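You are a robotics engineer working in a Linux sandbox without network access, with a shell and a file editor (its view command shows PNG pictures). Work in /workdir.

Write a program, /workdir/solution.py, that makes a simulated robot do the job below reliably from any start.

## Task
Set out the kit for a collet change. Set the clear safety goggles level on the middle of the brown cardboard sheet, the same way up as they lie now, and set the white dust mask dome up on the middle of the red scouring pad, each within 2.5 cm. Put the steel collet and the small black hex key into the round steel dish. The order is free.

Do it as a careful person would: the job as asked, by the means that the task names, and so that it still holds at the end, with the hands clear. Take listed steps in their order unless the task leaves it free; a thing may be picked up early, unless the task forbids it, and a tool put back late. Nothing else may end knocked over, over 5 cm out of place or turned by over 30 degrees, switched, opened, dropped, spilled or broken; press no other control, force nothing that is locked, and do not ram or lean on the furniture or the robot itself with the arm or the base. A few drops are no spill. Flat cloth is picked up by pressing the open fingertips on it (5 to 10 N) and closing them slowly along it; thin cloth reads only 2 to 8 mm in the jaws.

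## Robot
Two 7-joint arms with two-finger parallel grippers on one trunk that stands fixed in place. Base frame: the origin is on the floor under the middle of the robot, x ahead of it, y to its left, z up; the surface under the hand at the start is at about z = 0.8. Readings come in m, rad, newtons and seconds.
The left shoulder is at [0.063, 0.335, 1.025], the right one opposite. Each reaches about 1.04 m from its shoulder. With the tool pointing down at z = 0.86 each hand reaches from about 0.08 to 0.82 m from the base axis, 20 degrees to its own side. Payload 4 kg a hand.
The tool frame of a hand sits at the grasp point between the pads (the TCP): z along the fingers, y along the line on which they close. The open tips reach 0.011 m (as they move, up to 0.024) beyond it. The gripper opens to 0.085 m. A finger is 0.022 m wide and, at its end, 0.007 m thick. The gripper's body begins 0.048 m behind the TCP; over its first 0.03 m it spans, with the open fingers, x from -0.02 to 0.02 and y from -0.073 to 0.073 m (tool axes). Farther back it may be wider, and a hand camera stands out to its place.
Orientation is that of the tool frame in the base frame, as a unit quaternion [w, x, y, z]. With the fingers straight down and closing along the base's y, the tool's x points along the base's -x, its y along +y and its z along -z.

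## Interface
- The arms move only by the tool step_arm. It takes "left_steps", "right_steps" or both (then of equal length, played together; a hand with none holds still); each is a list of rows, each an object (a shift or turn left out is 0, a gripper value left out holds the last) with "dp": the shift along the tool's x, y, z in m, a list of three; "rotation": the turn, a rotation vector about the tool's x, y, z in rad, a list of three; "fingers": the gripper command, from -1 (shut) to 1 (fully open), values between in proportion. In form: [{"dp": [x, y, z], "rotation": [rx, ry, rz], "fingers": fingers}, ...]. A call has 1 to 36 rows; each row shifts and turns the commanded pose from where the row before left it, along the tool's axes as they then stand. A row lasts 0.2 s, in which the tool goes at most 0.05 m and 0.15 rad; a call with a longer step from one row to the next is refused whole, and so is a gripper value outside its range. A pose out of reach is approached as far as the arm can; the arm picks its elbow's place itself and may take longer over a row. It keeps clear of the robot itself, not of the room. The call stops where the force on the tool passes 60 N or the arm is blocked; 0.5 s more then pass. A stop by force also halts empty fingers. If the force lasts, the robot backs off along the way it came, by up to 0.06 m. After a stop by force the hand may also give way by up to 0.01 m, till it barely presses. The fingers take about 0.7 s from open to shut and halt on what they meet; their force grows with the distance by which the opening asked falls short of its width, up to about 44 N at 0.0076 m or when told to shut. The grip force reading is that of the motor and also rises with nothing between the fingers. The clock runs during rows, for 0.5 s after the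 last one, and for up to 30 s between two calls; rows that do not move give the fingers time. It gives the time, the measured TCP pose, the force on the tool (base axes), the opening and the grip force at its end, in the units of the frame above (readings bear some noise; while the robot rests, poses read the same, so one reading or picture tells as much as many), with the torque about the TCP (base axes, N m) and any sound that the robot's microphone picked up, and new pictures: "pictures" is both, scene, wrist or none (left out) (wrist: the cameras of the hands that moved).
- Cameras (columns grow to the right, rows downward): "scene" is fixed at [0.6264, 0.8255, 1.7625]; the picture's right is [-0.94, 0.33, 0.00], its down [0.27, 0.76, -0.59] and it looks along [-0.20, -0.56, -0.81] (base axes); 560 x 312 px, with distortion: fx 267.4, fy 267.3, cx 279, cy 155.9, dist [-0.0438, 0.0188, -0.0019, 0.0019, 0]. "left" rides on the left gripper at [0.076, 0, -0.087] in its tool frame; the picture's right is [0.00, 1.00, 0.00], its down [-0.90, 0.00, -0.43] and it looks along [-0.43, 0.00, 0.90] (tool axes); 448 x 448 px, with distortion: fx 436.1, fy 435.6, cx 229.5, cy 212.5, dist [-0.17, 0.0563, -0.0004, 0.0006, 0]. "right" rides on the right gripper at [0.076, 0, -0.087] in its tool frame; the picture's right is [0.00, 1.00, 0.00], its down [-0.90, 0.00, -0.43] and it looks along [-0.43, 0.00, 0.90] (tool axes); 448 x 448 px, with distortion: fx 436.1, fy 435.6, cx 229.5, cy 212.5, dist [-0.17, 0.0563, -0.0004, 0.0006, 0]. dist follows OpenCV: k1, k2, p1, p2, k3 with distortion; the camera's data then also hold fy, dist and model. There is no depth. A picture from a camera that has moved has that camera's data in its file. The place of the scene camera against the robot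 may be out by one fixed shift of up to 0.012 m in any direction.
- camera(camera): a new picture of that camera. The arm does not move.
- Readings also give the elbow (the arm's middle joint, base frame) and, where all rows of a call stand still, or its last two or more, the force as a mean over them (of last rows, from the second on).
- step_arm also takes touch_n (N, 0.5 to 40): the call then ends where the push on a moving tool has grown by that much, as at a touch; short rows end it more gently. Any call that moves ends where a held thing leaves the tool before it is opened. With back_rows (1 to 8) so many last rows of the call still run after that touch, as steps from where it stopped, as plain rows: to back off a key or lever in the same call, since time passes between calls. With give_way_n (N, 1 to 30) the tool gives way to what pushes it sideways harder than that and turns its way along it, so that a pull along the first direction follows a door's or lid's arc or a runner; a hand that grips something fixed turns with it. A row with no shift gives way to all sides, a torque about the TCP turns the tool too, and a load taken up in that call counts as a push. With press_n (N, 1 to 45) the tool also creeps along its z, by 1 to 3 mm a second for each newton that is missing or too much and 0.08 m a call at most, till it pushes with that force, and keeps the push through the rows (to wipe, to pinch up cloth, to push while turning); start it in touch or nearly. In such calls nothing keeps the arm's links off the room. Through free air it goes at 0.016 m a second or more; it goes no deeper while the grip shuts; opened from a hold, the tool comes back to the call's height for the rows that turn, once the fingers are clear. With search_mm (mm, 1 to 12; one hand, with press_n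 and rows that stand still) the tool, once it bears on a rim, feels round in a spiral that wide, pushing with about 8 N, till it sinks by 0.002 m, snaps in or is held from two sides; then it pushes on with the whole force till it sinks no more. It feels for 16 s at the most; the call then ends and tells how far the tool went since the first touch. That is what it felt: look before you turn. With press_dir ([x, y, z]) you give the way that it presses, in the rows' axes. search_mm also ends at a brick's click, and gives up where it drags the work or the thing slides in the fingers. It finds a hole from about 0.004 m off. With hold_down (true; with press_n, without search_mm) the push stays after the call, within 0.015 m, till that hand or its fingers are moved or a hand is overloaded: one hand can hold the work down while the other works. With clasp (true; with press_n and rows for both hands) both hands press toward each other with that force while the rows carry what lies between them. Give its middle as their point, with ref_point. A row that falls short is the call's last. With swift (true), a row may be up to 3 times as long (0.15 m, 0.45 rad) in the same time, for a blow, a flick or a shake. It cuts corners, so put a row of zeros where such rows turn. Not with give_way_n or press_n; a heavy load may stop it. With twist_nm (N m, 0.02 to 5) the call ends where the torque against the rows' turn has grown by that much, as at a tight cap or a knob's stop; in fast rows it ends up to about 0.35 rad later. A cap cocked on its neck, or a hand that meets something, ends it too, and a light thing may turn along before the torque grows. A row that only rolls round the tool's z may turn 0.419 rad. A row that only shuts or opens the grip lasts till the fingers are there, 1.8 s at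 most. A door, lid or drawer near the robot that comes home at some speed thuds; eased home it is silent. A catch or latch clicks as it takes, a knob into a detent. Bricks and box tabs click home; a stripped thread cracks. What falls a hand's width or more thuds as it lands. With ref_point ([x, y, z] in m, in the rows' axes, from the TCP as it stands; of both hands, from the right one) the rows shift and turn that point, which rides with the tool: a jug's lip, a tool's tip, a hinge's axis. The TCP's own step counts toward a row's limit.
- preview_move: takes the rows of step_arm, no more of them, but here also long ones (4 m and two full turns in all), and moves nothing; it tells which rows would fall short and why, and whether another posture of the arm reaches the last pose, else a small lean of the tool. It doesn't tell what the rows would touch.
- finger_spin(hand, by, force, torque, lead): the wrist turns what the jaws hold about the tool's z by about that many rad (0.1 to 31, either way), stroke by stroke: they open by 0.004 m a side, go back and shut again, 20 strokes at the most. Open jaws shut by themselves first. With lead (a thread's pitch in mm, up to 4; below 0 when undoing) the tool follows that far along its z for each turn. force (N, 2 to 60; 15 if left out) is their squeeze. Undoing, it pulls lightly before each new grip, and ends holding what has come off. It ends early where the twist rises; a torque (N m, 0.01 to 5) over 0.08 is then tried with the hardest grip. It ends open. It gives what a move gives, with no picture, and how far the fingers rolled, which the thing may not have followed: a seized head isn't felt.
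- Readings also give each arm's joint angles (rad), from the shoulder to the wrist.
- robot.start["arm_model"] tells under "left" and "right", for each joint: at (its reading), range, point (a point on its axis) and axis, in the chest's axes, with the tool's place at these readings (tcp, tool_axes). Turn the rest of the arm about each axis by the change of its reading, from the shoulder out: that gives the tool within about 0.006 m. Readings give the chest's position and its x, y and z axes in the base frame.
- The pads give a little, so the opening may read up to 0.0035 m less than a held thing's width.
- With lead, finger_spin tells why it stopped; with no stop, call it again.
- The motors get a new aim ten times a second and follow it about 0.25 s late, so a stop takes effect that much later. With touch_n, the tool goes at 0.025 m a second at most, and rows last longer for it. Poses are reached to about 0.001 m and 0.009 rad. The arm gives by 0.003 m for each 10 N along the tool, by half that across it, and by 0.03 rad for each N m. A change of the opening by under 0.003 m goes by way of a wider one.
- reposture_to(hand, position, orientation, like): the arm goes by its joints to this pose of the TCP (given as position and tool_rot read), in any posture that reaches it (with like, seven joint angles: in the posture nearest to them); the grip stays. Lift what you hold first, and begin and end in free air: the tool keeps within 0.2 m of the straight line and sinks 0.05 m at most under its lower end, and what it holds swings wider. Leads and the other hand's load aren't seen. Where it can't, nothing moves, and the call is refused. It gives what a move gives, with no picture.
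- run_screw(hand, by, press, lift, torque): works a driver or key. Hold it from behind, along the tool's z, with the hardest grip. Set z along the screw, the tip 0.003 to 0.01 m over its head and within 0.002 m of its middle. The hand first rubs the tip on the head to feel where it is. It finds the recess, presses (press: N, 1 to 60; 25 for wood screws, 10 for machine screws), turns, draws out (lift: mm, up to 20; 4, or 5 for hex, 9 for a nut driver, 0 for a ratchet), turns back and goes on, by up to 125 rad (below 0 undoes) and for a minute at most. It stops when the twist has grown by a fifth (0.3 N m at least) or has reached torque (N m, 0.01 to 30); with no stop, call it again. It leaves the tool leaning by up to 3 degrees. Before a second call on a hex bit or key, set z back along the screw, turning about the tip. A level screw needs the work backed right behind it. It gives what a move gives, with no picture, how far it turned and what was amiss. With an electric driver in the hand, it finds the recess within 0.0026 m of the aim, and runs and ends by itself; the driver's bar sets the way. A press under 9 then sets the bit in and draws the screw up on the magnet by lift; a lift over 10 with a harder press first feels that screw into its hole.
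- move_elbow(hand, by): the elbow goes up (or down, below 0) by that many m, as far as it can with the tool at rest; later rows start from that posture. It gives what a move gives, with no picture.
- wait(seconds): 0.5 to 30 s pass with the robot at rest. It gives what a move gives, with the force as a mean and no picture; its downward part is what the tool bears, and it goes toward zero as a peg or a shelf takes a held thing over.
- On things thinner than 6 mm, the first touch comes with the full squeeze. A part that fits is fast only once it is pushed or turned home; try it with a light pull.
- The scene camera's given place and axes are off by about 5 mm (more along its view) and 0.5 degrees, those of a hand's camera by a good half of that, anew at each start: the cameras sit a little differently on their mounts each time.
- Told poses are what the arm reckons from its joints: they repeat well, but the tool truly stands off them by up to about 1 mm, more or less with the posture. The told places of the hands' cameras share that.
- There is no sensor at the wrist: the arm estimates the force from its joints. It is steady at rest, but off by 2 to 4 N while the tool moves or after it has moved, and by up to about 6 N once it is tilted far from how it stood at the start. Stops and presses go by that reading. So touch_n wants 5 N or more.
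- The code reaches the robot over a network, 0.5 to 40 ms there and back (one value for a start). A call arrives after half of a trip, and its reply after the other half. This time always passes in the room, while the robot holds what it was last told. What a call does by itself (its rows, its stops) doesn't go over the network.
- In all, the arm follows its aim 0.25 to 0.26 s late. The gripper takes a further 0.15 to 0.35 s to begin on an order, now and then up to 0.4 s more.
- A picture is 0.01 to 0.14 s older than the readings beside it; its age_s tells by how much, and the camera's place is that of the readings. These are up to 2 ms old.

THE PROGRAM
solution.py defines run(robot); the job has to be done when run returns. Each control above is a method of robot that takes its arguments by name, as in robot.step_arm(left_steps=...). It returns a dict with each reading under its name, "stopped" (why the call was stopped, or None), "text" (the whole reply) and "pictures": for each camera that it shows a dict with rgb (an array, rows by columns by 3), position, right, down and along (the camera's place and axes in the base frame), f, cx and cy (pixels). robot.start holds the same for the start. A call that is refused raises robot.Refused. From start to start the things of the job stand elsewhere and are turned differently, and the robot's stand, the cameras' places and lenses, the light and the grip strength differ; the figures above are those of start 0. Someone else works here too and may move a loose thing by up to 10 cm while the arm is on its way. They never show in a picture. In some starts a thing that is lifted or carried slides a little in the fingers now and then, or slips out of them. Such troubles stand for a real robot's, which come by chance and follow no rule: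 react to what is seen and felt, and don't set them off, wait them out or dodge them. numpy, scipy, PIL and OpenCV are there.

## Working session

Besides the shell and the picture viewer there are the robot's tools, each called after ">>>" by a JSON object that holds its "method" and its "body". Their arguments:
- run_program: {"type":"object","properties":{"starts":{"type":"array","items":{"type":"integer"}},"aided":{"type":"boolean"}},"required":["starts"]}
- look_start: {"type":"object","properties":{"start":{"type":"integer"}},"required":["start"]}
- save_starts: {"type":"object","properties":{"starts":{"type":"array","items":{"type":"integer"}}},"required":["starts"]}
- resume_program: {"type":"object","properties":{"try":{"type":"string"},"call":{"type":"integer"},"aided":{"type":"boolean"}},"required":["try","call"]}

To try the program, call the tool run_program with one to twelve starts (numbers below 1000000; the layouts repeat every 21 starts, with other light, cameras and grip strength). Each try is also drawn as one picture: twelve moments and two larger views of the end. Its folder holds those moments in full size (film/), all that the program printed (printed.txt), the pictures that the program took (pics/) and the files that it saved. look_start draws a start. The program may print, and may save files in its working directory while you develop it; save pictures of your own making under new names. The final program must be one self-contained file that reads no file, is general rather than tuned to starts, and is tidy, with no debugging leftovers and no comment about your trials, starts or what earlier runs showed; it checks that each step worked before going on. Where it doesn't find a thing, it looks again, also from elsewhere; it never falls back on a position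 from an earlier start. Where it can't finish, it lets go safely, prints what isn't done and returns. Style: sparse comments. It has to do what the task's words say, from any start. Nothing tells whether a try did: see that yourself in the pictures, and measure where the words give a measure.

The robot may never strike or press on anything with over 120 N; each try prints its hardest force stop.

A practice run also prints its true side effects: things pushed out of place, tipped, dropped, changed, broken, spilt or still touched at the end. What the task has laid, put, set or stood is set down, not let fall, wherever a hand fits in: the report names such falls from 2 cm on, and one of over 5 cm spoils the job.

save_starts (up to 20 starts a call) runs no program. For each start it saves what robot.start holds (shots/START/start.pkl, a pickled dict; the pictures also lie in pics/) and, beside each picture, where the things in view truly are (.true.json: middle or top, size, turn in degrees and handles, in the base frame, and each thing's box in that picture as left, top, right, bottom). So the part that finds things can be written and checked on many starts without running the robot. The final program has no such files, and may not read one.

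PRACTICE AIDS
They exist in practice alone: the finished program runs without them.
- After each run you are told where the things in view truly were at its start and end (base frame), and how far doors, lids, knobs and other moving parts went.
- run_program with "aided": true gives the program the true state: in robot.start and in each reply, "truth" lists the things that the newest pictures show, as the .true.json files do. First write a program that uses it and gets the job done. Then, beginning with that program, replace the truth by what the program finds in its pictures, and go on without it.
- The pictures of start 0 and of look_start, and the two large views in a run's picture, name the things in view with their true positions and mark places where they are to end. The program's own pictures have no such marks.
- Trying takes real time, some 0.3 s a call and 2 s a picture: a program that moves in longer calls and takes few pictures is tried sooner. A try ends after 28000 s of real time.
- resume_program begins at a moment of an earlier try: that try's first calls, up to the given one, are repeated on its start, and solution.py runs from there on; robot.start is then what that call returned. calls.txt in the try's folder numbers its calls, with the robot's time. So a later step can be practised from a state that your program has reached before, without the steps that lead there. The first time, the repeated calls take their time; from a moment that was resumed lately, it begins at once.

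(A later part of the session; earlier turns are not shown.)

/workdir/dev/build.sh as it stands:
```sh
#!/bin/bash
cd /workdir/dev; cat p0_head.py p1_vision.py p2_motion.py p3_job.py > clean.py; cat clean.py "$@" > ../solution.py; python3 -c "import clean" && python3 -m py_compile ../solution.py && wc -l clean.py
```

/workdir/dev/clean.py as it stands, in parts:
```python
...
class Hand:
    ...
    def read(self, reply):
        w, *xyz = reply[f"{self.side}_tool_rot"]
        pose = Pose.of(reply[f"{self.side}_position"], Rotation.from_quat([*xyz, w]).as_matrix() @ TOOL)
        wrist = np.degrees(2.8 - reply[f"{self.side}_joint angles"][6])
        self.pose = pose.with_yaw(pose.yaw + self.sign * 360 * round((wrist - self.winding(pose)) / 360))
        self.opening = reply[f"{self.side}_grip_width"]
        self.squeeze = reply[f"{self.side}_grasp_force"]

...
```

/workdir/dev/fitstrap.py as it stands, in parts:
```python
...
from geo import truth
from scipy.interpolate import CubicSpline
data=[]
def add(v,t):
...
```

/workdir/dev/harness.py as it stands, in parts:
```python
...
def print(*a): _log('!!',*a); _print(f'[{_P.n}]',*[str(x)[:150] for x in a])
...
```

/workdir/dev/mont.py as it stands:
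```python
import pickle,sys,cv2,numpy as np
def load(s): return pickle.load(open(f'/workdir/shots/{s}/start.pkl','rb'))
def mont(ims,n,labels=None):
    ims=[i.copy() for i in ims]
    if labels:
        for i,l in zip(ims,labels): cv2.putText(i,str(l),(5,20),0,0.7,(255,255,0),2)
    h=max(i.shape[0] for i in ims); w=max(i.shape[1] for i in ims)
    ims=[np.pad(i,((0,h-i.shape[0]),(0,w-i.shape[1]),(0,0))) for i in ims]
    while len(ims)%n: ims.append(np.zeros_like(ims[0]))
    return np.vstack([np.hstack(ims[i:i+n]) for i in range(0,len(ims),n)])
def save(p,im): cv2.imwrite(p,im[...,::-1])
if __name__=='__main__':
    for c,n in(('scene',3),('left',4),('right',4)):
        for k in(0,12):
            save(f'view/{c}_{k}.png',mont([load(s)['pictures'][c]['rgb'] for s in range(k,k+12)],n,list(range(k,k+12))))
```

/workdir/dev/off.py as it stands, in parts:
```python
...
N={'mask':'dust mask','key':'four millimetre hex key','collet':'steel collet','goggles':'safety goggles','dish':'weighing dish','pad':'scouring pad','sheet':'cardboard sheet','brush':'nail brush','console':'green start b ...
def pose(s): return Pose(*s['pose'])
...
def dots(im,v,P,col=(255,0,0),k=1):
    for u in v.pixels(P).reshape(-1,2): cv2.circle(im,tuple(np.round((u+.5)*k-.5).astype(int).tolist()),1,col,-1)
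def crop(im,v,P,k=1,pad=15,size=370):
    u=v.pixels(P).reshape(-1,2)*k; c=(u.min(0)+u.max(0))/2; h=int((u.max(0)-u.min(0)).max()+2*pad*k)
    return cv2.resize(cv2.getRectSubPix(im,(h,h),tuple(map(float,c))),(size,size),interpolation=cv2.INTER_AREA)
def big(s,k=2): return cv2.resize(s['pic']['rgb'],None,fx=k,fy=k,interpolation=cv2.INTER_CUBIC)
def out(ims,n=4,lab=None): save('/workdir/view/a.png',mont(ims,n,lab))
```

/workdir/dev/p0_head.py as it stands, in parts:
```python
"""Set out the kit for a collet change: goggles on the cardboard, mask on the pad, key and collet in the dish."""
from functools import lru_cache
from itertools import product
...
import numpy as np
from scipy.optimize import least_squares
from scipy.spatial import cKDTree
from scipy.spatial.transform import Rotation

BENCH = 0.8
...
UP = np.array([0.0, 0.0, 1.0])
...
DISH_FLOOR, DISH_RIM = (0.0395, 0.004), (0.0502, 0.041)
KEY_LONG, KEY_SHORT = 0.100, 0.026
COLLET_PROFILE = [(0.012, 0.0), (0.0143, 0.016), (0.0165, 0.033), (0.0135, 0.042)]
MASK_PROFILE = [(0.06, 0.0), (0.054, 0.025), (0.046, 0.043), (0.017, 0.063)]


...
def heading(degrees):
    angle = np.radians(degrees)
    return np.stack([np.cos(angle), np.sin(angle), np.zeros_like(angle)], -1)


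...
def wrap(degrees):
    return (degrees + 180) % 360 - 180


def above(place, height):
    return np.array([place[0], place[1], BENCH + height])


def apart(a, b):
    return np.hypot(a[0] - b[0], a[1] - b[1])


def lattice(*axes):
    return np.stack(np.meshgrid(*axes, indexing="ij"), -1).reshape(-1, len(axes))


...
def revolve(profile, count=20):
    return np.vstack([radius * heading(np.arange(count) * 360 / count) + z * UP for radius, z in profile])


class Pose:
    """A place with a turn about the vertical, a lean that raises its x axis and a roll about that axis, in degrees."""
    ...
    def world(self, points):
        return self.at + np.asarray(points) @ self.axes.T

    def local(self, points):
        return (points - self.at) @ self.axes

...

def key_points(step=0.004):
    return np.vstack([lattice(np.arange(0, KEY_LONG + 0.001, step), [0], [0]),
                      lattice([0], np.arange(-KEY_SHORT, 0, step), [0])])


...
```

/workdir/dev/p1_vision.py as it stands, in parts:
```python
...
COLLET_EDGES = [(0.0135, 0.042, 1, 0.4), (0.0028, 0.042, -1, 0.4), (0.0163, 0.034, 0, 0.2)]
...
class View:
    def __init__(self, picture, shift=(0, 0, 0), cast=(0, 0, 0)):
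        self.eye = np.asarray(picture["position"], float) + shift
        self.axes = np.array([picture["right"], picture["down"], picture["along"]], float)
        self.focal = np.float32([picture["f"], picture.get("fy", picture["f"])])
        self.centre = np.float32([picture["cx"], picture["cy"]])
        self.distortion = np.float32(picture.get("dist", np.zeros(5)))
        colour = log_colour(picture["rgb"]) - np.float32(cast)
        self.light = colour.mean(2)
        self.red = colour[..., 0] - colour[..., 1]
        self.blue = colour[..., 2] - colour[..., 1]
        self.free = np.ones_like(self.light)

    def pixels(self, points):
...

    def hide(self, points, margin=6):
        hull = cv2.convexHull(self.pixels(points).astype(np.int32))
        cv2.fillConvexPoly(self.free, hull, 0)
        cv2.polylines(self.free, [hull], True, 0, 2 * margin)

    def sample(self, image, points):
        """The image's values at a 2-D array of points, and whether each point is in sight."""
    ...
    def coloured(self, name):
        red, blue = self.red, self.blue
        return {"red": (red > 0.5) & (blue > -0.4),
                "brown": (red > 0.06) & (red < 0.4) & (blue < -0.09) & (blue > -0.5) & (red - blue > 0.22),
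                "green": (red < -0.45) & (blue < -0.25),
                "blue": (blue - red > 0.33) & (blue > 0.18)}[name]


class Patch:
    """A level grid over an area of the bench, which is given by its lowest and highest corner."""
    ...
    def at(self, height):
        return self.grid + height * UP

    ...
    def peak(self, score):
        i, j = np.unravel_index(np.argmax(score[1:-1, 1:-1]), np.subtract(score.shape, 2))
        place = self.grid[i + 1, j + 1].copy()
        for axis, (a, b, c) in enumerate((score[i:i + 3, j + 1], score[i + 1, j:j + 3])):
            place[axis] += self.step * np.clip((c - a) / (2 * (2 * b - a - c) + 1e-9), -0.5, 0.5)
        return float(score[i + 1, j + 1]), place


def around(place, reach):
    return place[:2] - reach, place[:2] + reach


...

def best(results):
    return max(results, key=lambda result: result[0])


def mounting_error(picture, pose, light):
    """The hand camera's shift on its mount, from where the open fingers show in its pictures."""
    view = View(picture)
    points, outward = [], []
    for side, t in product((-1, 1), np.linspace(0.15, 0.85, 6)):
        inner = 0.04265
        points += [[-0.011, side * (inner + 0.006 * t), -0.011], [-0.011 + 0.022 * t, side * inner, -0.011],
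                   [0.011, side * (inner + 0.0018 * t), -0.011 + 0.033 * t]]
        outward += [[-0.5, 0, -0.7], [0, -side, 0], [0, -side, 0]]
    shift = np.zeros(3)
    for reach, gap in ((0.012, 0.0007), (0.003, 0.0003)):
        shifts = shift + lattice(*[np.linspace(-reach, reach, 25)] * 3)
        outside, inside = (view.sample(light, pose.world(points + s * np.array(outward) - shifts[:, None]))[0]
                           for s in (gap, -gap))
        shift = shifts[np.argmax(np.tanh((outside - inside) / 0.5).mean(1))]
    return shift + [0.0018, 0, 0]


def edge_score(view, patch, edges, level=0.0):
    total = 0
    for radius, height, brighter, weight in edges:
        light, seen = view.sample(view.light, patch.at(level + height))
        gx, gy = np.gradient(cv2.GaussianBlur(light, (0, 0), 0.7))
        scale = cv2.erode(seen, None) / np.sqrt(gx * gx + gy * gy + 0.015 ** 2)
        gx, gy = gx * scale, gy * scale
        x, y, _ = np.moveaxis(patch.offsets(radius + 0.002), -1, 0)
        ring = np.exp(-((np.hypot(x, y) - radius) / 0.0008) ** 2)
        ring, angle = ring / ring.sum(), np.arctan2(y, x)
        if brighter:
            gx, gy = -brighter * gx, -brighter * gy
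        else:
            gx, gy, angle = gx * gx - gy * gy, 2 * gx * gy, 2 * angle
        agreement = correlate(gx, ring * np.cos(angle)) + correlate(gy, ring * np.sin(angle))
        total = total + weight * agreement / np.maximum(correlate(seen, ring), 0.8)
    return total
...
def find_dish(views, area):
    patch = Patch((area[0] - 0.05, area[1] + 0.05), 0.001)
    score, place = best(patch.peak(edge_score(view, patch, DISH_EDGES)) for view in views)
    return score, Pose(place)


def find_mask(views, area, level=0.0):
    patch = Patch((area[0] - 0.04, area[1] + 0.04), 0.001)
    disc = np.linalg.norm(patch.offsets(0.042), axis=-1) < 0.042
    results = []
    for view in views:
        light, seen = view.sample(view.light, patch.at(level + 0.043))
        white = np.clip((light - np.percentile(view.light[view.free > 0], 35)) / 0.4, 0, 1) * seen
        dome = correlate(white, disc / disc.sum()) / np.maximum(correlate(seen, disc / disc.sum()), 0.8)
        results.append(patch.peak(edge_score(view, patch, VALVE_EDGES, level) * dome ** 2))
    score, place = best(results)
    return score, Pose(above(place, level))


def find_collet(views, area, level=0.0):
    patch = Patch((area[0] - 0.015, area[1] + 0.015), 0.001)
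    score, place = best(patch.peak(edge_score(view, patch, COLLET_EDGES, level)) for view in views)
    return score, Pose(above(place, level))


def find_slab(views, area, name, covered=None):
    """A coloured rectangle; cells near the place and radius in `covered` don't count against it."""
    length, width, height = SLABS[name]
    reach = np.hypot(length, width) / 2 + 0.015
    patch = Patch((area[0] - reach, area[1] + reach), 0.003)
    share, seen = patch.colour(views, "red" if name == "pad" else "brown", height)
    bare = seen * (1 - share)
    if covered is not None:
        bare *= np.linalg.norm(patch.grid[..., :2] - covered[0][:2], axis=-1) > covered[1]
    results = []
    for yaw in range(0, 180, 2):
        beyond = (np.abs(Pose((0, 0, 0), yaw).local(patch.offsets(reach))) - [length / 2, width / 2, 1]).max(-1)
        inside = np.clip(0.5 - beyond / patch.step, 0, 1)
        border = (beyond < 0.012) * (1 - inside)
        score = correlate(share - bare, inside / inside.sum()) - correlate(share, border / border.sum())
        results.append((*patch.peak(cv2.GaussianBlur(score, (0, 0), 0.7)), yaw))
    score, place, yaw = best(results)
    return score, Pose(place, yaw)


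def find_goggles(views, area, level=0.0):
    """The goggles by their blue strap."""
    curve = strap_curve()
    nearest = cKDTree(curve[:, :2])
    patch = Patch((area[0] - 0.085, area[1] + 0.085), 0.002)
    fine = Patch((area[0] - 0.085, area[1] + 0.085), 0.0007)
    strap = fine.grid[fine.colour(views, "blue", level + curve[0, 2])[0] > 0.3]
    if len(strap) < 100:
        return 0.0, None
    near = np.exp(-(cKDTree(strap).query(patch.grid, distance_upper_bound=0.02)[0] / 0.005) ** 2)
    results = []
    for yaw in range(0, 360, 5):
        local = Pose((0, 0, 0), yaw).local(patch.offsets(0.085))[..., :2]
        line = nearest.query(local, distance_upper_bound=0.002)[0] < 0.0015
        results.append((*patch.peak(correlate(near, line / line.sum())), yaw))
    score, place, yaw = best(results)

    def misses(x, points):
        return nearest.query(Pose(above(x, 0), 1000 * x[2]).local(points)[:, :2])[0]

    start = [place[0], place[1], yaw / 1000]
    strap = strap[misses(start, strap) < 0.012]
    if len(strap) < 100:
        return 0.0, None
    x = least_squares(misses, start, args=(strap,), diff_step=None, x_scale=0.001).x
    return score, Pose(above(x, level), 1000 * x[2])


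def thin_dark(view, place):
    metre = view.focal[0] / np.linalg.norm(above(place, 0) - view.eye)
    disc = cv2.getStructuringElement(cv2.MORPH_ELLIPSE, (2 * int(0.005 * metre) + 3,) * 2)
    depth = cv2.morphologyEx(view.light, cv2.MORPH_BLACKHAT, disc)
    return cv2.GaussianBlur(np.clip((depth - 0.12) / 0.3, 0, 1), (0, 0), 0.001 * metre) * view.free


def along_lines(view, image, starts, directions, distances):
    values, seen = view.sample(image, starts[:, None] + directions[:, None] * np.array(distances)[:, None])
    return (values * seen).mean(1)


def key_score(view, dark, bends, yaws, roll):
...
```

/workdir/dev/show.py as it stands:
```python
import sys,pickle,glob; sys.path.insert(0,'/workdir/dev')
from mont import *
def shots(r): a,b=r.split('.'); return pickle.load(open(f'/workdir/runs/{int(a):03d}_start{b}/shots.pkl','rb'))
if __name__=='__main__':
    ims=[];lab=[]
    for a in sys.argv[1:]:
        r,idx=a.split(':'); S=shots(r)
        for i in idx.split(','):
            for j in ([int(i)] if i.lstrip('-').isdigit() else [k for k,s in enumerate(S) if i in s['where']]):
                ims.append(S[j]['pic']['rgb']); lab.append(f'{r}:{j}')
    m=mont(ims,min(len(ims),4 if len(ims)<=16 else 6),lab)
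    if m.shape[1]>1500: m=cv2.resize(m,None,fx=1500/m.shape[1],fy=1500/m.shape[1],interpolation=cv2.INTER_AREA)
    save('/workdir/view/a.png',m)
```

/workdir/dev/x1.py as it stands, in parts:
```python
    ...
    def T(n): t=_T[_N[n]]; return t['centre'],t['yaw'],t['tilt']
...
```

View /workdir/view/a.png

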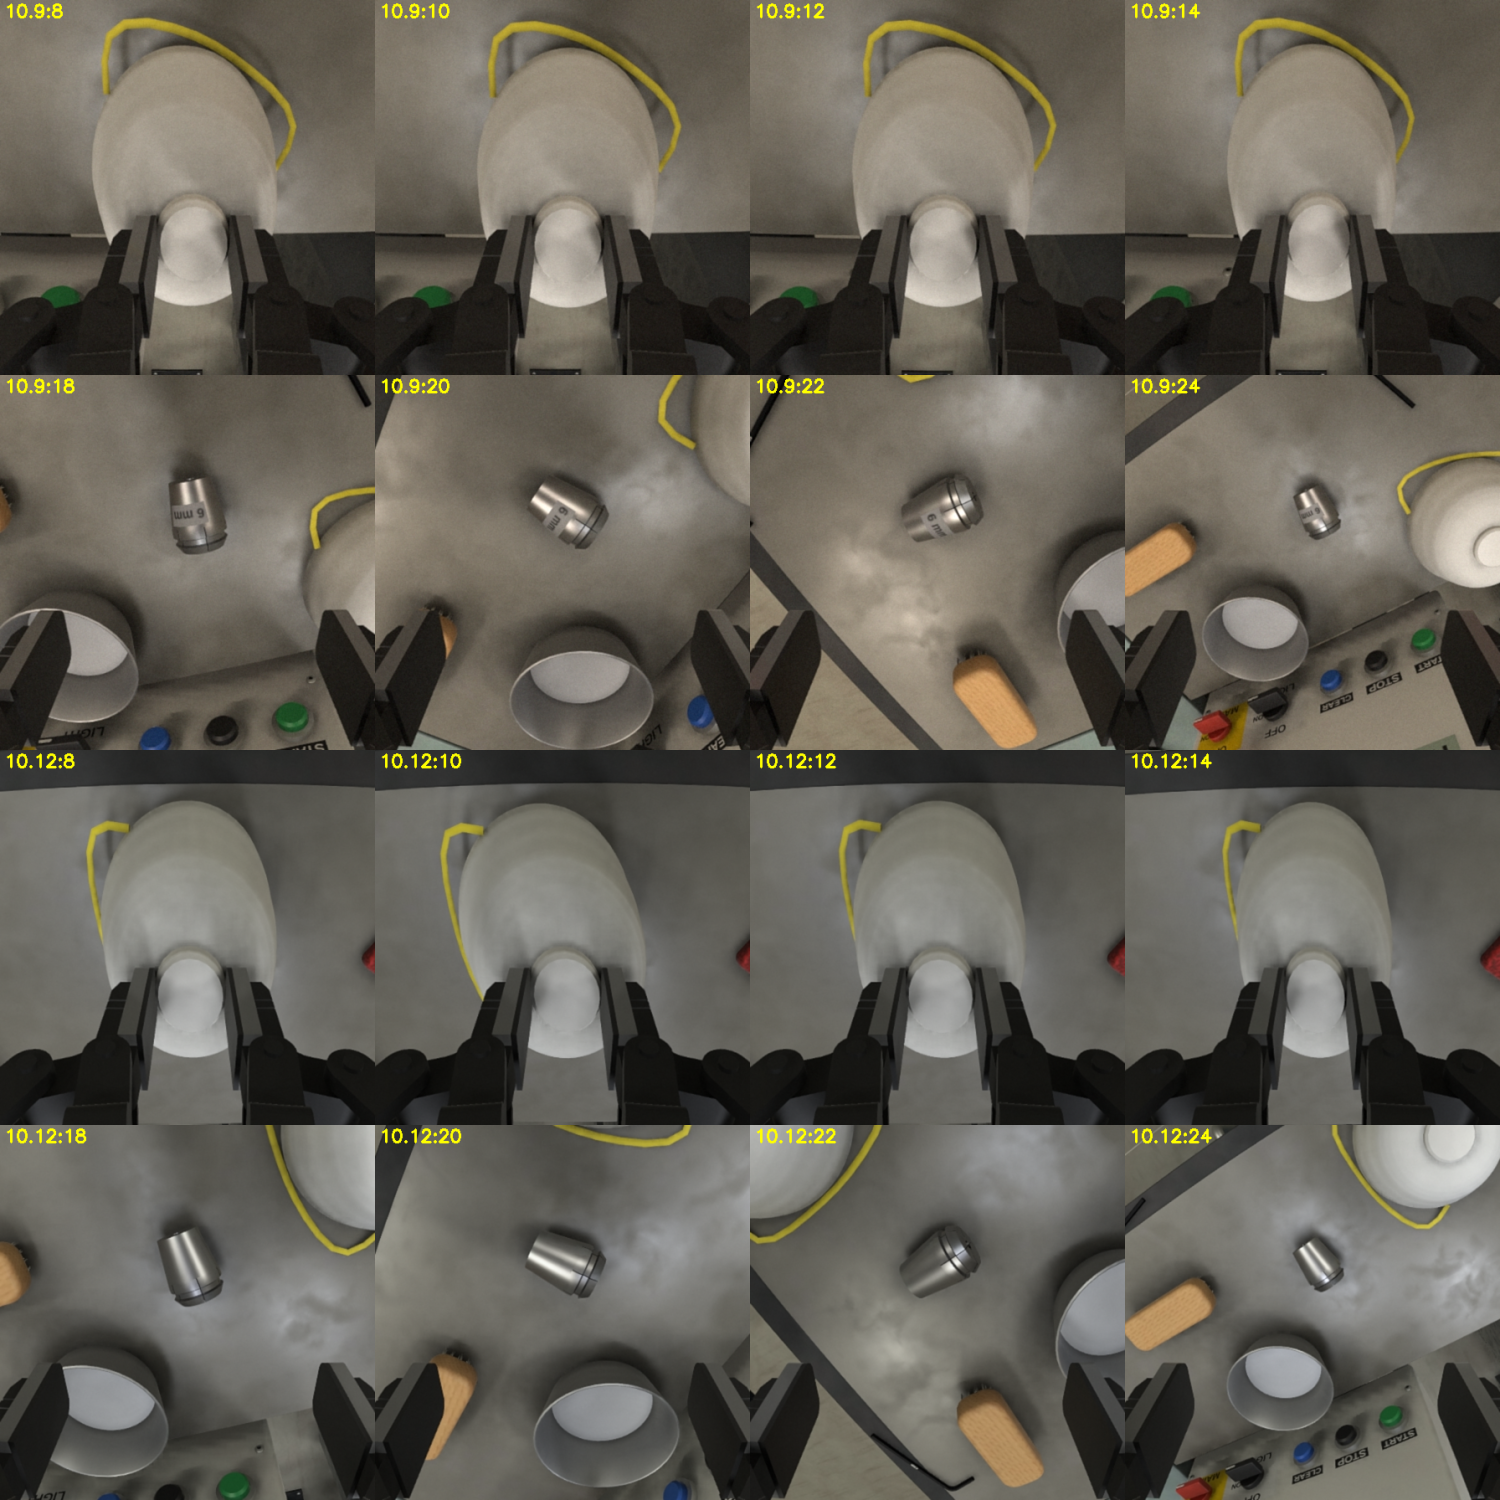

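```bash
cd /workdir/dev; python3 - <<'E'
s=open('p0_head.py').read()
s=s.replace("from scipy.optimize import least_squares\nfrom scipy.spatial import cKDTree\n","from scipy.interpolate import CubicSpline\n")
s=s.replace('''KEY_LONG, KEY_SHORT = 0.100, 0.026
COLLET_PROFILE = [(0.012, 0.0), (0.0143, 0.016), (0.0165, 0.033), (0.0135, 0.042)]
MASK_PROFILE = [(0.06, 0.0), (0.054, 0.025), (0.046, 0.043), (0.017, 0.063)]
''','''KEY_TIP, KEY_BEND, KEY_HOOK = np.array([[0.05, 0, 0], [-0.05, 0, 0], [-0.05, -0.026, 0]])
COLLET_PROFILE = [(0.012, -0.021), (0.0143, -0.005), (0.0165, 0.012), (0.0135, 0.021)]
MASK_PROFILE = [(0.06, 0.0), (0.054, 0.025), (0.046, 0.043), (0.017, 0.063)]
''')
a=s.index("def key_points"); 
s=s[:a]+'''def strap_points(degrees):
    """The goggles' strap, which droops towards its back; x points there from the visor."""
    radius = CubicSpline(range(-96, 97, 24), [72.6, 84.9, 85.6, 81, 78.4, 81, 85.6, 84.9, 72.6])(degrees)
    height = CubicSpline(range(-96, 97, 48), [39, 19, 9, 19, 39])(degrees)
    return (radius[:, None] * heading(degrees) + height[:, None] * UP) / 1000


SHAPES = {"key": np.vstack([np.linspace(KEY_TIP, KEY_BEND, 26), np.linspace(KEY_BEND, KEY_HOOK, 7)]),
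          "collet": revolve(COLLET_PROFILE, 12),
          "mask": revolve(MASK_PROFILE),
          "goggles": revolve([(0.085, 0.0), (0.085, 0.038), (0.085, 0.076), (0.04, 0.0)])}


'''
open('p0_head.py','w').write(s)

s=open('p1_vision.py').read()
s=s.replace('''def best(results):
    return max(results, key=lambda result: result[0])
''','''def best(results):
    return max(results, key=lambda result: result[0], default=(0.0, None))


def widened(area, margin):
    return area[0] - margin, area[1] + margin


def placed(trials, points):
    """The points of a thing for many trial poses, each a row of x, y, z, yaw, lean and roll."""
    axes = Rotation.from_euler("ZYX", trials[:, 3:] * [1, -1, 1], degrees=True).as_matrix()
    return trials[:, None, :3] + np.asarray(points) @ axes.transpose(0, 2, 1)


def turned(spots, step, lean=0):
    yaws = np.arange(0, 360, step)
    return np.c_[np.repeat(spots, len(yaws), 0), np.tile(lattice(yaws, [lean], [0]), (len(spots), 1))]


def evolve(score, trials, spread):
    """The best pose and its score, by varying the best trials less and less."""
    if not len(trials):
        return 0.0, None
    random = np.random.default_rng(0)
    for scale in (1, 1, 0.7, 0.5, 0.35, 0.25, 0.15, 0.1):
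        fittest = trials[np.argsort(score(trials))[-100:]]
        varied = np.repeat(fittest, 2000 // len(fittest), 0)
        trials = np.vstack([fittest, varied + scale * np.array(spread) * random.normal(size=varied.shape)])
    scores = score(trials)
    winner = trials[np.argmax(scores)]
    return float(scores.max()), Pose(winner[:3], *winner[3:])


def evidence(views, images, points, least_seen=0.75):
    """The mean of the views' images over each row of points; rows that are largely out of sight count for less."""
    samples = np.array([view.sample(image, points) for view, image in zip(views, images)])
    return samples.prod(1).sum((0, 2)) / np.maximum(samples[:, 1].sum((0, 2)), least_seen * points.shape[1])
''')
s=s.replace("Patch((area[0] - 0.05, area[1] + 0.05), 0.001)","Patch(widened(area, 0.05), 0.001)").replace("Patch((area[0] - 0.04, area[1] + 0.04), 0.001)","Patch(widened(area, 0.04), 0.001)").replace("Patch((area[0] - reach, area[1] + reach), 0.003)","Patch(widened(area, reach), 0.003)")
s=s.replace('''    patch = Patch((area[0] - 0.015, area[1] + 0.015), 0.001)
    score, place = best(patch.peak(edge_score(view, patch, COLLET_EDGES, level)) for view in views)
    return score, Pose(above(place, level))
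''','''    patch = Patch(widened(area, 0.015), 0.001)
    score, place = best(patch.peak(edge_score(view, patch, COLLET_EDGES, level)) for view in views)
    return score, Pose(above(place, level + 0.021))


def find_lying_collet(views, area, level=0.0):
    """By short strokes along its cone and around its ends and groove, which the picture's edges have to follow."""
    lines = [[radius * heading(turn) + z * UP for radius, z in np.linspace((0.0122, -0.02), (0.016, 0.008), 5)]
             for turn in (-90, -45, 45, 90)]
    lines += [radius * heading(np.linspace(-70, 70, 5)) + z * UP
              for radius, z in ((0.012, -0.021), (0.016, 0.0105), (0.0165, 0.016), (0.0135, 0.021))]
    grains, spots = [], []
    grid = Patch(area, 0.004).at(level + 0.015)
    for view in views:
        down, right = np.gradient(view.light)
        grain = (right + 1j * down) ** 2 / (right ** 2 + down ** 2 + 0.025 ** 2)
        grains.append(cv2.GaussianBlur(np.dstack([grain.real, grain.imag]), (0, 0), 1))
        busy, seen = view.sample(cv2.GaussianBlur(np.abs(grain), (0, 0), 0.008 * view.scale), grid)
        spots.append(grid[busy * seen > 0.5])

    def score(trials):
        points = placed(trials, np.vstack(lines)).reshape(len(trials), -1, 5, 3)
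        middles = ((points[:, :, 1:] + points[:, :, :-1]) / 2).reshape(len(trials), -1, 3)
        total = count = 0
        for view, grain in zip(views, grains):
            angles = 2 * np.angle(np.diff(view.pixels(points) @ [1, 1j])).reshape(len(trials), -1)
            values, seen = view.sample(grain, middles)
            total -= (seen * (values[..., 0] * np.cos(angles) + values[..., 1] * np.sin(angles))).mean(1)
            count += seen.mean(1)
        return total / np.maximum(count, 0.8)

    return evolve(score, turned(np.unique(np.vstack(spots), axis=0), 20, 82), (0.002, 0.002, 0, 6, 0, 0))
''')
s=s.replace('''        self.distortion =''','''        self.scale = self.focal[0] * 0.94 / (self.eye[2] - BENCH)
        self.distortion =''')
a=s.index("def find_goggles")
s=s[:a]+'''def find_goggles(views, area, level=0.0):
    """By the blue strap and its ends."""
    blues = [np.float32(view.coloured("blue")) for view in views]
    wide = [cv2.dilate(blue, None, iterations=int(0.005 * view.scale)) for view, blue in zip(views, blues)]
    sharp = [np.sqrt(cv2.GaussianBlur(blue, (0, 0), 0.0015 * view.scale)) for view, blue in zip(views, blues)]
    strap, beyond = strap_points(np.linspace(-88, 88, 45)), strap_points(np.array([-96, -93, 93, 96]))
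    grid = Patch(widened(area, 0.08), 0.004).at(level + 0.009)
    trials = turned(grid[np.any([np.prod(view.sample(blue, grid), 0) for view, blue in zip(views, wide)], 0)], 6)
    if not len(trials):
        return 0.0, None
    trials[:, :3] = placed(trials, -strap_points(np.zeros(1)))[:, 0]
    trials = trials[np.argsort(evidence(views, wide, placed(trials, strap[::4]), 0.5))[-500:]]

    def score(trials):
        return evidence(views, sharp, placed(trials, strap), 0.5) - 0.1 * evidence(views, sharp, placed(trials, beyond))

    return evolve(score, trials, (0.002, 0.002, 0, 2, 0, 0))


def thin_dark(view, scale):
    disc = cv2.getStructuringElement(cv2.MORPH_ELLIPSE, (2 * int(0.005 * scale) + 3,) * 2)
    depth = cv2.morphologyEx(view.light, cv2.MORPH_BLACKHAT, disc)
    return cv2.GaussianBlur(np.clip((depth - 0.12) / 0.3, 0, 1), (0, 0), 0.001 * scale)


def shaft_score(views, darks, trials, half=0.048, beyond=(0.0535, 0.058, 0.066)):
    inside = evidence(views, darks, placed(trials, lattice(np.linspace(-half, half, 12), [0], [0])))
    ends = [evidence(views, darks, placed(trials, side * lattice(beyond, [0], [0]))) for side in (-1, 1)]
    return inside - 0.25 * sum(ends)


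def find_hook(views, darks, shafts):
    """How clearly the short arm shows at the near end of one of the shafts, and the key's pose by it."""
    trials = np.array([[*shaft.at, shaft.yaw, shaft.lean, roll] for shaft, roll in product(shafts, range(-90, 270, 3))])

    def along(distances):
        return evidence(views, darks, placed(trials, KEY_BEND - lattice([0], distances, [0])))

    scores = along([0.009, 0.013, 0.017, 0.021, 0.0245]) - 0.6 * along([0.029, 0.034]) - 0.6 * along([-0.007, -0.013])
    scores -= 0.15 * np.abs(np.sin(np.radians(trials[:, 5])))
    winner = trials[np.argmax(scores)]
    return scores.max(), Pose(winner[:3], *winner[3:])


def find_key(views, area, level=0.0):
    """Flat or propped up; a short arm that doesn't show hangs over the bench's near edge."""
    darks = [thin_dark(view, view.scale) for view in views]
    grid = Patch(widened(area, 0.015), 0.002).at(level + 0.002)
    spots = grid[np.prod(views[0].sample(darks[0], grid), 0) > 0.6]
    if not len(spots):
        return 0.0, None
    flat = turned(spots[::1 + len(spots) // 1500], 3)
    flat = flat[np.abs(wrap(flat[:, 3])) <= 90]
    flat = flat[np.argsort(shaft_score(views[:1], darks, flat, 0.03, (0.068, 0.08)))[-600:]]

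    raised = np.repeat(flat, 30, 0)
    heights, slopes = np.random.default_rng(0).uniform((0, -0.8), (0.06, 0.8), (len(raised), 2)).T
    rays = views[0].eye - raised[:, :3]
    rays /= rays[:, 2:]
    x, y, z = (heading(raised[:, 3]) + slopes[:, None] * rays).T
    raised[:, :3] += heights[:, None] * rays
    raised[:, 3:5] = np.degrees([np.arctan2(y, x), np.arctan2(z, np.hypot(x, y))]).T

    def score(trials):
        lowest = trials[:, 2] - 0.05 * np.abs(np.sin(np.radians(trials[:, 4])))
        return shaft_score(views, darks, trials) - (np.abs(lowest - BENCH - 0.036) > 0.04)

    fits = evolve(score, flat, (0.002, 0.002, 0, 1.5, 0, 0)), evolve(score, raised, (0.002, 0.002, 0.003, 2, 4, 0))
    fit, shaft = fits[int(fits[1][0] > fits[0][0] + 0.06)]
    shafts = sorted([shaft, Pose(shaft.at, shaft.yaw + 180, -shaft.lean)], key=lambda pose: abs(wrap(pose.yaw)))
    hook, key = find_hook(views, darks, shafts)
    if hook < 0.45:
        return 0.85 * fit, Pose(shaft.at, shafts[0].yaw, shafts[0].lean, 90)
    return fit, key if shaft.lean else Pose(key.at, key.yaw, 0, 180 * (key.roll > 90))


def find_held_key(view, hand, hold):
    """Where the key sits in the hand, in which it can slide and pivot between the pads."""
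    views, darks = [view.seen_from(hand)], [thin_dark(view, view.focal[0] / 0.11)]
    side = round(hold.yaw / 180) * 180

    def score(trials):
        drift = np.abs(trials[:, 4] - hold.lean) / 500 + 5 * np.abs(trials[:, 2] - hold.at[2])
        return shaft_score(views, darks, trials) - drift

    fit, shaft = evolve(score, np.array([[*hold.at, side, hold.lean, 0]]), (0.004, 0.0015, 0.001, 1, 6, 0))
    hook, key = find_hook(views, darks, [shaft, Pose(shaft.at, shaft.yaw + 180, -shaft.lean)])
    return fit, key if hook > 0.45 else Pose(shaft.at, shaft.yaw, shaft.lean, 90)


'''
s=s.replace('''    def hide(self''','''    def seen_from(self, pose):
        view = copy(self)
        view.eye, view.axes = pose.local(self.eye), self.axes @ pose.axes
        return view

    def hide(self''')
open('p1_vision.py','w').write(s)
s=open('p0_head.py').read().replace("from functools","from copy import copy\nfrom functools"); open('p0_head.py','w').write(s)
E
cat p0_head.py p1_vision.py > clean.py
cat > t3.py <<'E'
from off import *
what=sys.argv[1]
for r in sys.argv[2:]:
    S=shots(r); G=np.array(S[0]['truth'][N['console']]['centre'][:2]); B=(G+[-0.31,-0.32],G+[-0.015,1.15]); o=[]; false=[]; t0=time.time()
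    for i,s in enumerate(S[:30]):
        if len(s['load']) or i==0: continue
        t=s['truth'].get(N['collet' if what=='lying' else what]); v=view(s); c=np.array(t['centre'])
        if what=='goggles' and c[2]>0.84: continue
        sc,p={'goggles':find_goggles,'key':find_key,'lying':find_lying_collet}[what]([v],B)
        vis=v.sample(v.light,c[None,None]+0.04*heading(np.arange(0,360,45)))[1].mean()>0.9
        if what=='lying' and t['tilt']<60: vis=False
        q=p and (p.world((-0.001,-0.0118,0)) if what=='key' else p.at)
        if p and apart(q,c)<0.03 and vis:
            o.append('%d:%.2f[%.0f %.0f]%.0f'%(i,sc,*((q-c)[:2]*1000),wrap(p.yaw-t['yaw']-(90 if what=='goggles' else 0)))+('/%.0f/%.0f/z%.0f'%(p.lean,p.roll,(q-c)[2]*1000) if what=='key' and (p.lean or p.roll) else ''))
        elif vis: o.append('%d:MISS %.2f'%(i,sc))
        elif not p or apart(q,c)>0.06 or what=='lying': false.append(sc)
    print(r,' '.join(o),'false',np.sort(false)[-3:].round(2),'t%.0f'%(time.time()-t0))
E
python3 t3.py goggles 8.0 9.1 9.3 9.6 9.7 10.9 & python3 t3.py lying 10.9 10.12 > /tmp/o; wait; cat /tmp/o;  python3 t3.py key 8.0 9.1 9.3 9.4 9.5 9.8
```

```text
8.0 2:0.89[-1 -0]2 13:0.95[-1 0]-1 19:0.91[-0 0]0 false [0.24 0.33 0.39] t4
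9.1 2:0.94[2 3]-2 21:0.92[-0 2]2 false [0.27 0.28 0.45] t2
9.3 2:0.69[-0 0]-4 3:0.82[0 -1]-0 21:0.80[-1 -0]-2 false [0.3  0.39 0.4 ] t3
9.6 2:0.95[-1 1]-3 3:0.79[-0 -1]-2 29:0.95[-1 0]-3 false [0.27 0.27 0.28] t3
9.7 2:0.90[-0 -1]1 21:0.89[1 -0]1 false [0.22 0.24 0.28] t2
10.9 2:0.93[2 1]-4 false [0.43 0.45 0.47] t2
10.9 17:0.42[-1 -2]-102 18:0.44[-0 1]-94 19:0.50[0 6]-90 20:0.52[2 5]-94 21:0.43[3 6]-90 22:0.43[4 4]-97 23:MISS 0.42 24:MISS 0.45 25:0.45[1 17]-86 false [0.46 0.48 0.51] t6
10.12 17:0.59[-1 1]87 18:0.60[-1 -0]88 19:0.60[-1 4]89 20:0.65[-2 4]89 21:0.54[-1 2]85 22:0.53[-2 5]83 23:0.45[-1 3]84 24:0.61[-2 5]93 25:0.65[-1 5]88 false [0.42 0.44 0.49] t7
8.0 5:0.94[-1 -0]-0 6:0.95[-2 1]0 8:0.96[-2 1]-0 12:MISS 0.83 16:0.96[-2 0]0 23:0.95[1 2]0 25:0.95[-1 -0]0 28:0.94[-8 26]-1/43/108/z34 29:0.81[-7 21]0/-2/90/z30 false [0.96 0.98 0.99] t16
9.1 1:MISS 0.98 5:0.88[3 -0]1 false [0.88 0.89 0.91] t10
9.3 5:0.98[-1 11]0/0/180/z12 6:0.99[-0 10]0/0/180/z12 16:0.95[0 12]-1/0/180/z12 24:0.95[1 10]1/0/180/z12 27:0.94[-1 11]0/0/180/z12 false [0.98 0.98 0.99] t13
9.4 5:0.92[-2 -0]-1 6:0.95[-3 -0]-0 14:0.95[-1 -1]-0 15:0.95[-1 -0]0 20:MISS 0.82 26:0.95[-1 -0]0 27:0.96[-1 -0]0 28:0.96[-1 -0]0 29:0.95[-2 -0]0 false [0.95 0.95 0.97] t16
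9.5 1:0.93[-1 -1]1 5:0.95[-1 -0]0 12:0.94[2 2]0 15:0.97[-6 6]10/-11/51/z23 16:0.98[-4 4]11/-12/-69/z49 20:0.97[-5 1]13/-10/54/z16 false [0.95 0.97 0.98] t11
9.8 1:0.94[-1 -2]1 5:0.95[1 -2]0 8:0.95[-2 4]1 13:0.97[2 7]19/-18/63/z9 14:0.97[1 8]18/-17/60/z6 15:0.95[-6 -6]-5/4/-24/z23 17:0.95[-7 -5]-5/7/-42/z23 19:0.96[-6 -5]-4/7/-45/z23 false [0.84 0.84 0.97] t9
```

```bash
cd /workdir/dev; python3 - <<'E'
from off import *
ims=[];lab=[]
for r in ('8.0','9.3','9.5'):
    S=shots(r); G=np.array(S[0]['truth'][N['console']]['centre'][:2]); B=(G+[-0.31,-0.32],G+[-0.015,1.15]); n=0
    for i,s in enumerate(S[:12]):
        if len(s['load']) or i==0: continue
        v=view(s); sc,p=find_key([v],B)
        if p and sc>0.85 and apart(p.at,s['truth'][N['key']]['centre'])>0.05 and n<2:
            n+=1; im=big(s); dots(im,v,p.world(SHAPES['key']),k=2); ims.append(crop(im,v,p.world(SHAPES['key']),2,30)); lab.append(f'{r}:{i} {sc:.2f}'); print(p.at,p.angles)
s=shots('9.3')[16]; v=view(s); sc,p=find_key([v],around(np.array([.44,-.27]),.1)); P=p.world(SHAPES['key'])
ims.append(crop(big(s),v,P,2,30)*2); d=np.uint8(thin_dark(v,v.scale)*255); ims.append(crop(np.dstack([d]*3),v,P,1,30)); lab+=['','']
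for r,i in (('10.9',18),('10.9',22),('10.12',20),('10.12',23)):
    s=shots(r)[i]; v=view(s); c=np.array(s['truth'][N['collet']]['centre']); sc,p=find_lying_collet([v],around(c,.03)); im=big(s,4); P=p.world(revolve(COLLET_PROFILE,36)); dots(im,v,P[P[:,2]>0.813],k=4); ims.append(crop(im,v,P,4,15)); lab.append('%.2f'%sc)
out(ims,4,lab)
E
```

```text
[0.637 0.473 0.838] [120.62   37.314  51.   ]
[0.409 0.058 0.802] [269.91   0.     0.  ]
[0.601 0.263 0.802] [276.771   0.    180.   ]
[0.602 0.234 0.802] [270.753   0.      0.   ]
```

View /workdir/view/a.png

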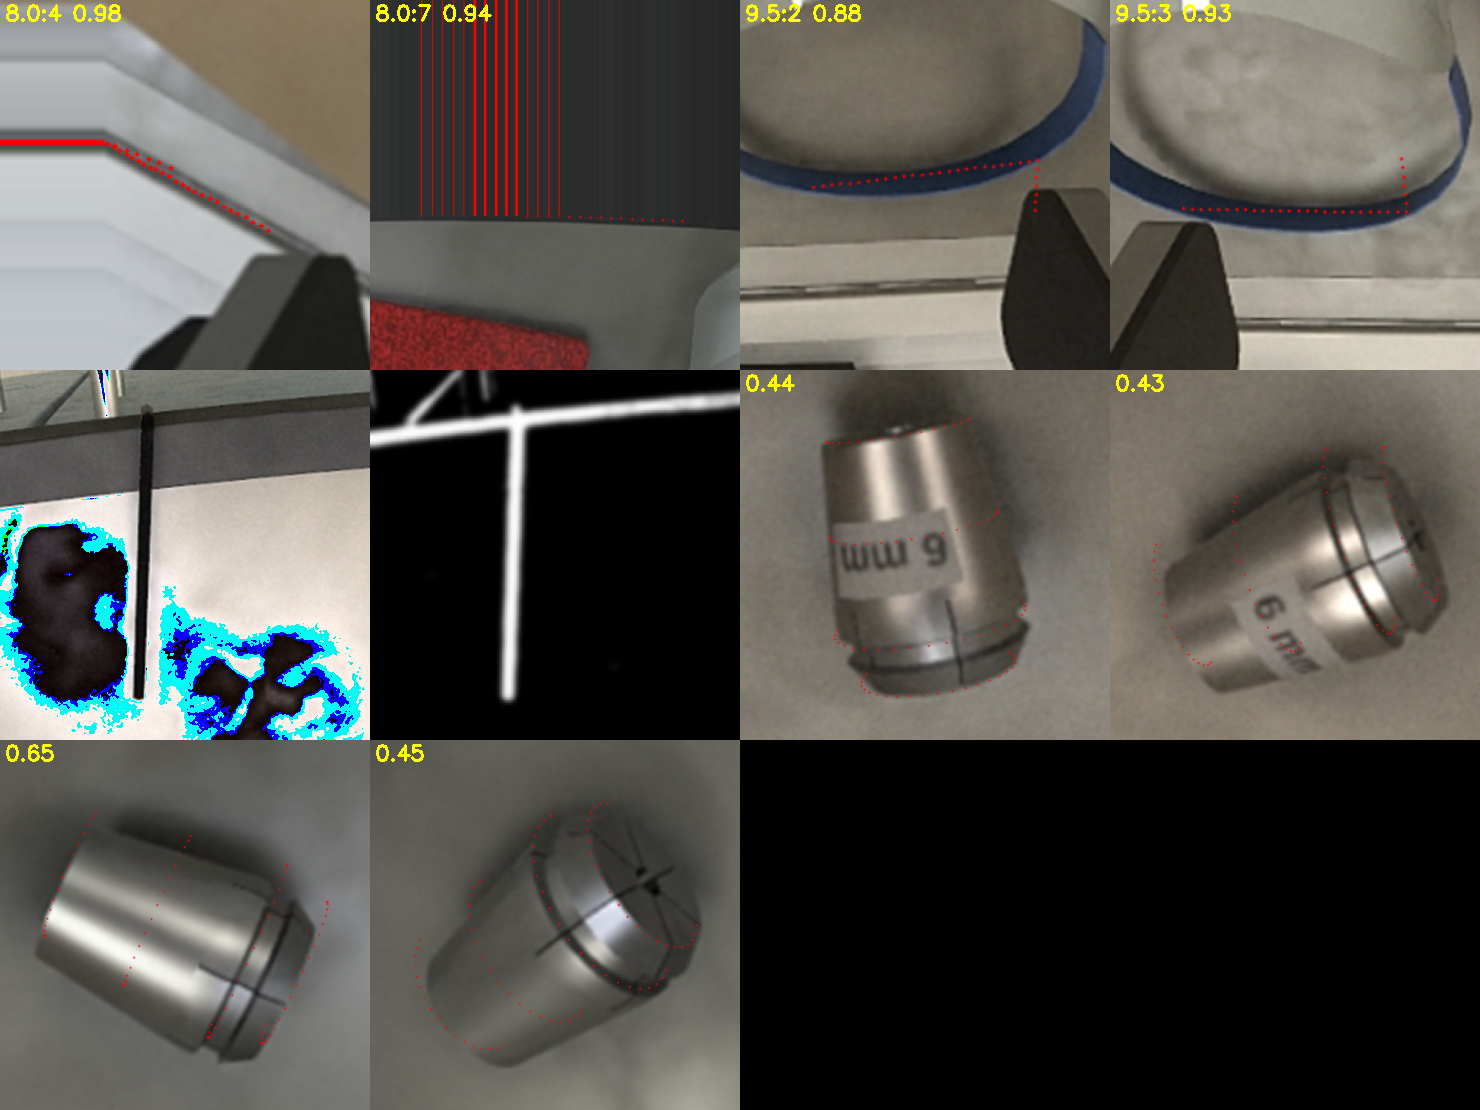

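```bash
cd /workdir/dev; python3 - <<'E'
s=open('p1_vision.py').read()
s=s.replace("self.free = np.ones_like(self.light)","self.free = np.pad(np.ones_like(self.light[8:-8, 8:-8]), 8)")
s=s.replace('''    depth = cv2.morphologyEx(view.light, cv2.MORPH_BLACKHAT, disc)
''','''    depth = cv2.morphologyEx(view.light, cv2.MORPH_BLACKHAT, disc) * (view.blue - view.red < 0.33)
''')
s=s.replace('''    ends = [evidence(views, darks, placed(trials, side * lattice(beyond, [0], [0]))) for side in (-1, 1)]
    return inside - 0.25 * sum(ends)''','''    clears = [1 - dark for dark in darks]
    ends = [evidence(views, clears, placed(trials, side * lattice(beyond, [0], [0]))) for side in (-1, 1)]
    return inside - 0.25 * (2 - sum(ends))''')
s=s.replace('''    def along(distances):
        return evidence(views, darks, placed(trials, KEY_BEND - lattice([0], distances, [0])))

    scores = along([0.009, 0.013, 0.017, 0.021, 0.0245]) - 0.6 * along([0.029, 0.034]) - 0.6 * along([-0.007, -0.013])
''','''    def along(distances, offsets=(0,)):
        return np.max([evidence(views, darks, placed(trials, KEY_BEND - lattice([x], distances, [0]))) for x in offsets], 0)

    crossing = np.minimum(*(along(distances, np.linspace(-0.006, 0.006, 5)) for distances in ([0.034, 0.039], [-0.009, -0.014])))
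    scores = along([0.009, 0.013, 0.017, 0.021, 0.0245]) - 0.4 * along([0.029, 0.034]) - 0.8 * crossing
''')
a=s.index("def find_lying_collet"); b=s.index("def find_slab")
s=s[:a]+'''def find_lying_collet(views, area, level=0.0):
    """By strokes along its cone and round its ends and groove, which the edges in the picture have to follow."""
    def skin(x, radius, turn):
        return [x, radius * np.sin(np.radians(turn)), radius * np.cos(np.radians(turn))]

    strokes = [skin(x, radius, turn) for turn in (-90, -35, 35, 90)
               for x, radius in np.linspace((-0.02, 0.012), (0.008, 0.016), 5)]
    strokes += [skin(x, radius, turn) for x, radius in RR
                for turn in np.linspace(-70, 70, 5)]
    grains, spots = [], []
    grid = Patch(area, 0.004).at(level + 0.015)
    for view in views:
        down, right = np.gradient(view.light)
        grain = (right + 1j * down) ** 2
        parts = cv2.GaussianBlur(np.dstack([grain.real, grain.imag, np.abs(grain)]), (0, 0), 1)
        grains.append(parts / (parts[..., 2:] + EPS ** 2))
        busy, seen = view.sample(cv2.GaussianBlur(grains[-1][..., 2], (0, 0), 0.008 * view.scale), grid)
        spots.append(grid[busy * seen > 0.55])

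    def score(trials):
        total = count = 0
        for view, grain in zip(views, grains):
            rays = view.eye - trials[:, :3]
            facing = np.degrees(np.arctan2((rays * heading(trials[:, 3] - 90)).sum(1), rays[:, 2]))
            points = placed(np.c_[trials[:, :5], facing], strokes).reshape(len(trials), -1, 5, 3)
            angles = 2 * np.angle(np.diff(view.pixels(points) @ [1, 1j])).reshape(len(trials), -1)
            values, seen = view.sample(grain, (points[:, :, 1:] + points[:, :, :-1]).reshape(len(trials), -1, 3) / 2)
            total -= seen * (values[..., 0] * np.cos(angles) + values[..., 1] * np.sin(angles))
            count += seen.mean(1)
        lengthwise, crosswise = total.reshape(len(trials), 2, -1).mean(2).T.clip(0)
        return np.sqrt(lengthwise * crosswise) / np.maximum(count, 0.8)

    fit, axis = evolve(score, turned(np.unique(np.vstack(spots), axis=0), 20, 8), (0.002, 0.002, 0, 6, 0, 0))
    return fit, axis and axis @ Pose((0, 0, 0), 0, -90)


'''+s[b:]
open('p1_vision.py','w').write(s)
E
cat p0_head.py p1_vision.py > clean.py; cat >> clean.py <<'E'
import os
EPS=float(os.environ.get('EPS',0.02)); RR=eval(os.environ.get('RR','((-0.021,0.012),(0.009,0.016),(0.0135,0.0165),(0.021,0.0125))'))
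E
(python3 t3.py lying 10.9 10.12; EPS=0.012 python3 t3.py lying 10.9 10.12; RR='((-0.021,0.012),(0.011,0.016),(0.015,0.0165),(0.021,0.013))' python3 t3.py lying 10.9 10.12 ) > /tmp/o &  python3 t3.py key 8.0 9.1 9.3 9.4 9.5; wait; cat /tmp/o
```

```text
8.0 5:0.94[-1 0]-0 6:0.95[-2 1]0 8:0.96[-2 1]-0 12:0.91[0 0]0 16:0.96[-2 0]0 23:0.95[1 2]0 25:0.95[-1 -0]0 28:0.95[-13 23]-0/49/81/z37 29:0.95[-1 26]0/-1/228/z48 false [0.9  0.94 0.95] t14
9.1 1:MISS 0.98 5:0.88[3 -0]1 false [0.85 0.93 0.93] t10
9.3 5:0.84[-2 -1]-0/0/90/z0 6:0.84[-2 -1]0/0/90/z0 16:0.81[-2 0]-1/0/90/z0 24:0.81[-1 -2]1/0/90/z0 27:0.80[-3 -1]0/0/90/z0 false [0.84 0.85 0.93] t14
9.4 5:0.92[-2 -0]-1 6:0.95[-3 -0]-0 14:0.95[-2 -1]-0 15:MISS 0.79 20:0.90[-2 -0]-0 26:0.79[-2 10]7/-42/105/z41 27:0.96[-1 -0]0 28:0.80[4 11]7/-44/108/z32 29:0.81[4 8]12/-40/114/z26 false [0.84 0.87 0.96] t18
9.5 1:0.91[-1 -1]1 5:0.95[-1 -0]0 12:0.94[2 2]0 15:0.96[0 -1]6/4/42/z2 16:0.97[-8 6]11/-11/42/z27 20:0.97[-7 2]13/-12/54/z20 false [0.78 0.82 0.84] t11
10.9 17:0.46[0 2]88 18:0.56[0 2]87 19:0.53[1 7]90 20:0.55[2 3]73 21:0.51[4 9]76 22:0.49[3 -1]89 23:0.53[4 -1]89 24:MISS 0.52 25:0.49[1 0]87 false [0.46 0.52 0.57] t8
10.12 17:0.63[0 1]-93 18:0.68[-0 1]-91 19:0.71[1 -0]-90 20:0.69[-0 -0]-92 21:0.61[2 -0]-90 22:0.64[-1 1]-91 23:0.62[-1 1]-92 24:0.68[0 -0]-93 25:0.67[1 -0]-90 false [0.46 0.47 0.54] t7
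10.9 17:MISS 0.47 18:0.57[0 2]88 19:0.55[1 7]89 20:0.59[2 3]74 21:MISS 0.56 22:0.53[3 -1]89 23:0.58[4 -1]89 24:MISS 0.54 25:MISS 0.51 false [0.48 0.54 0.61] t12
10.12 17:0.65[0 1]-93 18:0.71[-0 1]-91 19:0.74[1 -0]-90 20:0.73[-0 -0]-92 21:0.65[0 -1]-93 22:0.69[-1 1]-91 23:0.68[-2 1]-91 24:0.70[0 -1]-93 25:0.70[1 -0]-90 false [0.53 0.53 0.57] t11
10.9 17:0.49[1 1]84 18:0.66[0 1]86 19:0.71[0 1]88 20:0.70[2 1]89 21:0.61[2 0]89 22:0.57[3 -1]87 23:0.53[4 -1]90 24:0.57[1 1]86 25:0.61[1 7]89 false [0.48 0.5  0.59] t9
10.12 17:0.67[-0 1]-93 18:0.81[-1 -1]-94 19:0.83[-0 0]-91 20:0.85[-1 0]-90 21:0.71[-1 -1]-91 22:0.67[-1 1]-94 23:0.63[-2 1]-92 24:0.76[-1 0]-91 25:0.77[-0 0]-90 false [0.46 0.46 0.56] t8
```

```bash
cd /workdir/dev; cat > t4.py <<'E'
from off import *
D=[]
for r in('10.9','10.12'):
    for s in shots(r)[18:25:1]: D.append((view(s),np.array(s['truth'][N['collet']]['centre'])))
x=np.array([[-0.021,0.012],[0.011,0.016],[0.015,0.0165],[0.021,0.013]])
def f(x): clean.RR=x; return np.mean([find_lying_collet([v],around(c,.006))[0] for v,c in D])
b=f(x); print(b)
for i,j in((0,0),(1,0),(2,0),(3,0),(0,1),(2,1),(3,1)):
    for d in(0.001,-0.001):
        ok=False
        while True:
            y=x.copy(); y[i,j]+=d; c=f(y)
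            if c>b+0.002: b,x,ok=c,y,True
            else: break
        if ok: break
print(b,x.tolist())
E
time python3 t4.py
```

```text
0.687095156636342
0.7111561304689225 [[-0.022000000000000002, 0.012], [0.011, 0.016], [0.015, 0.014499999999999999], [0.021, 0.012]]
real	0m54.100s
user	0m50.062s
sys	0m4.165s
```

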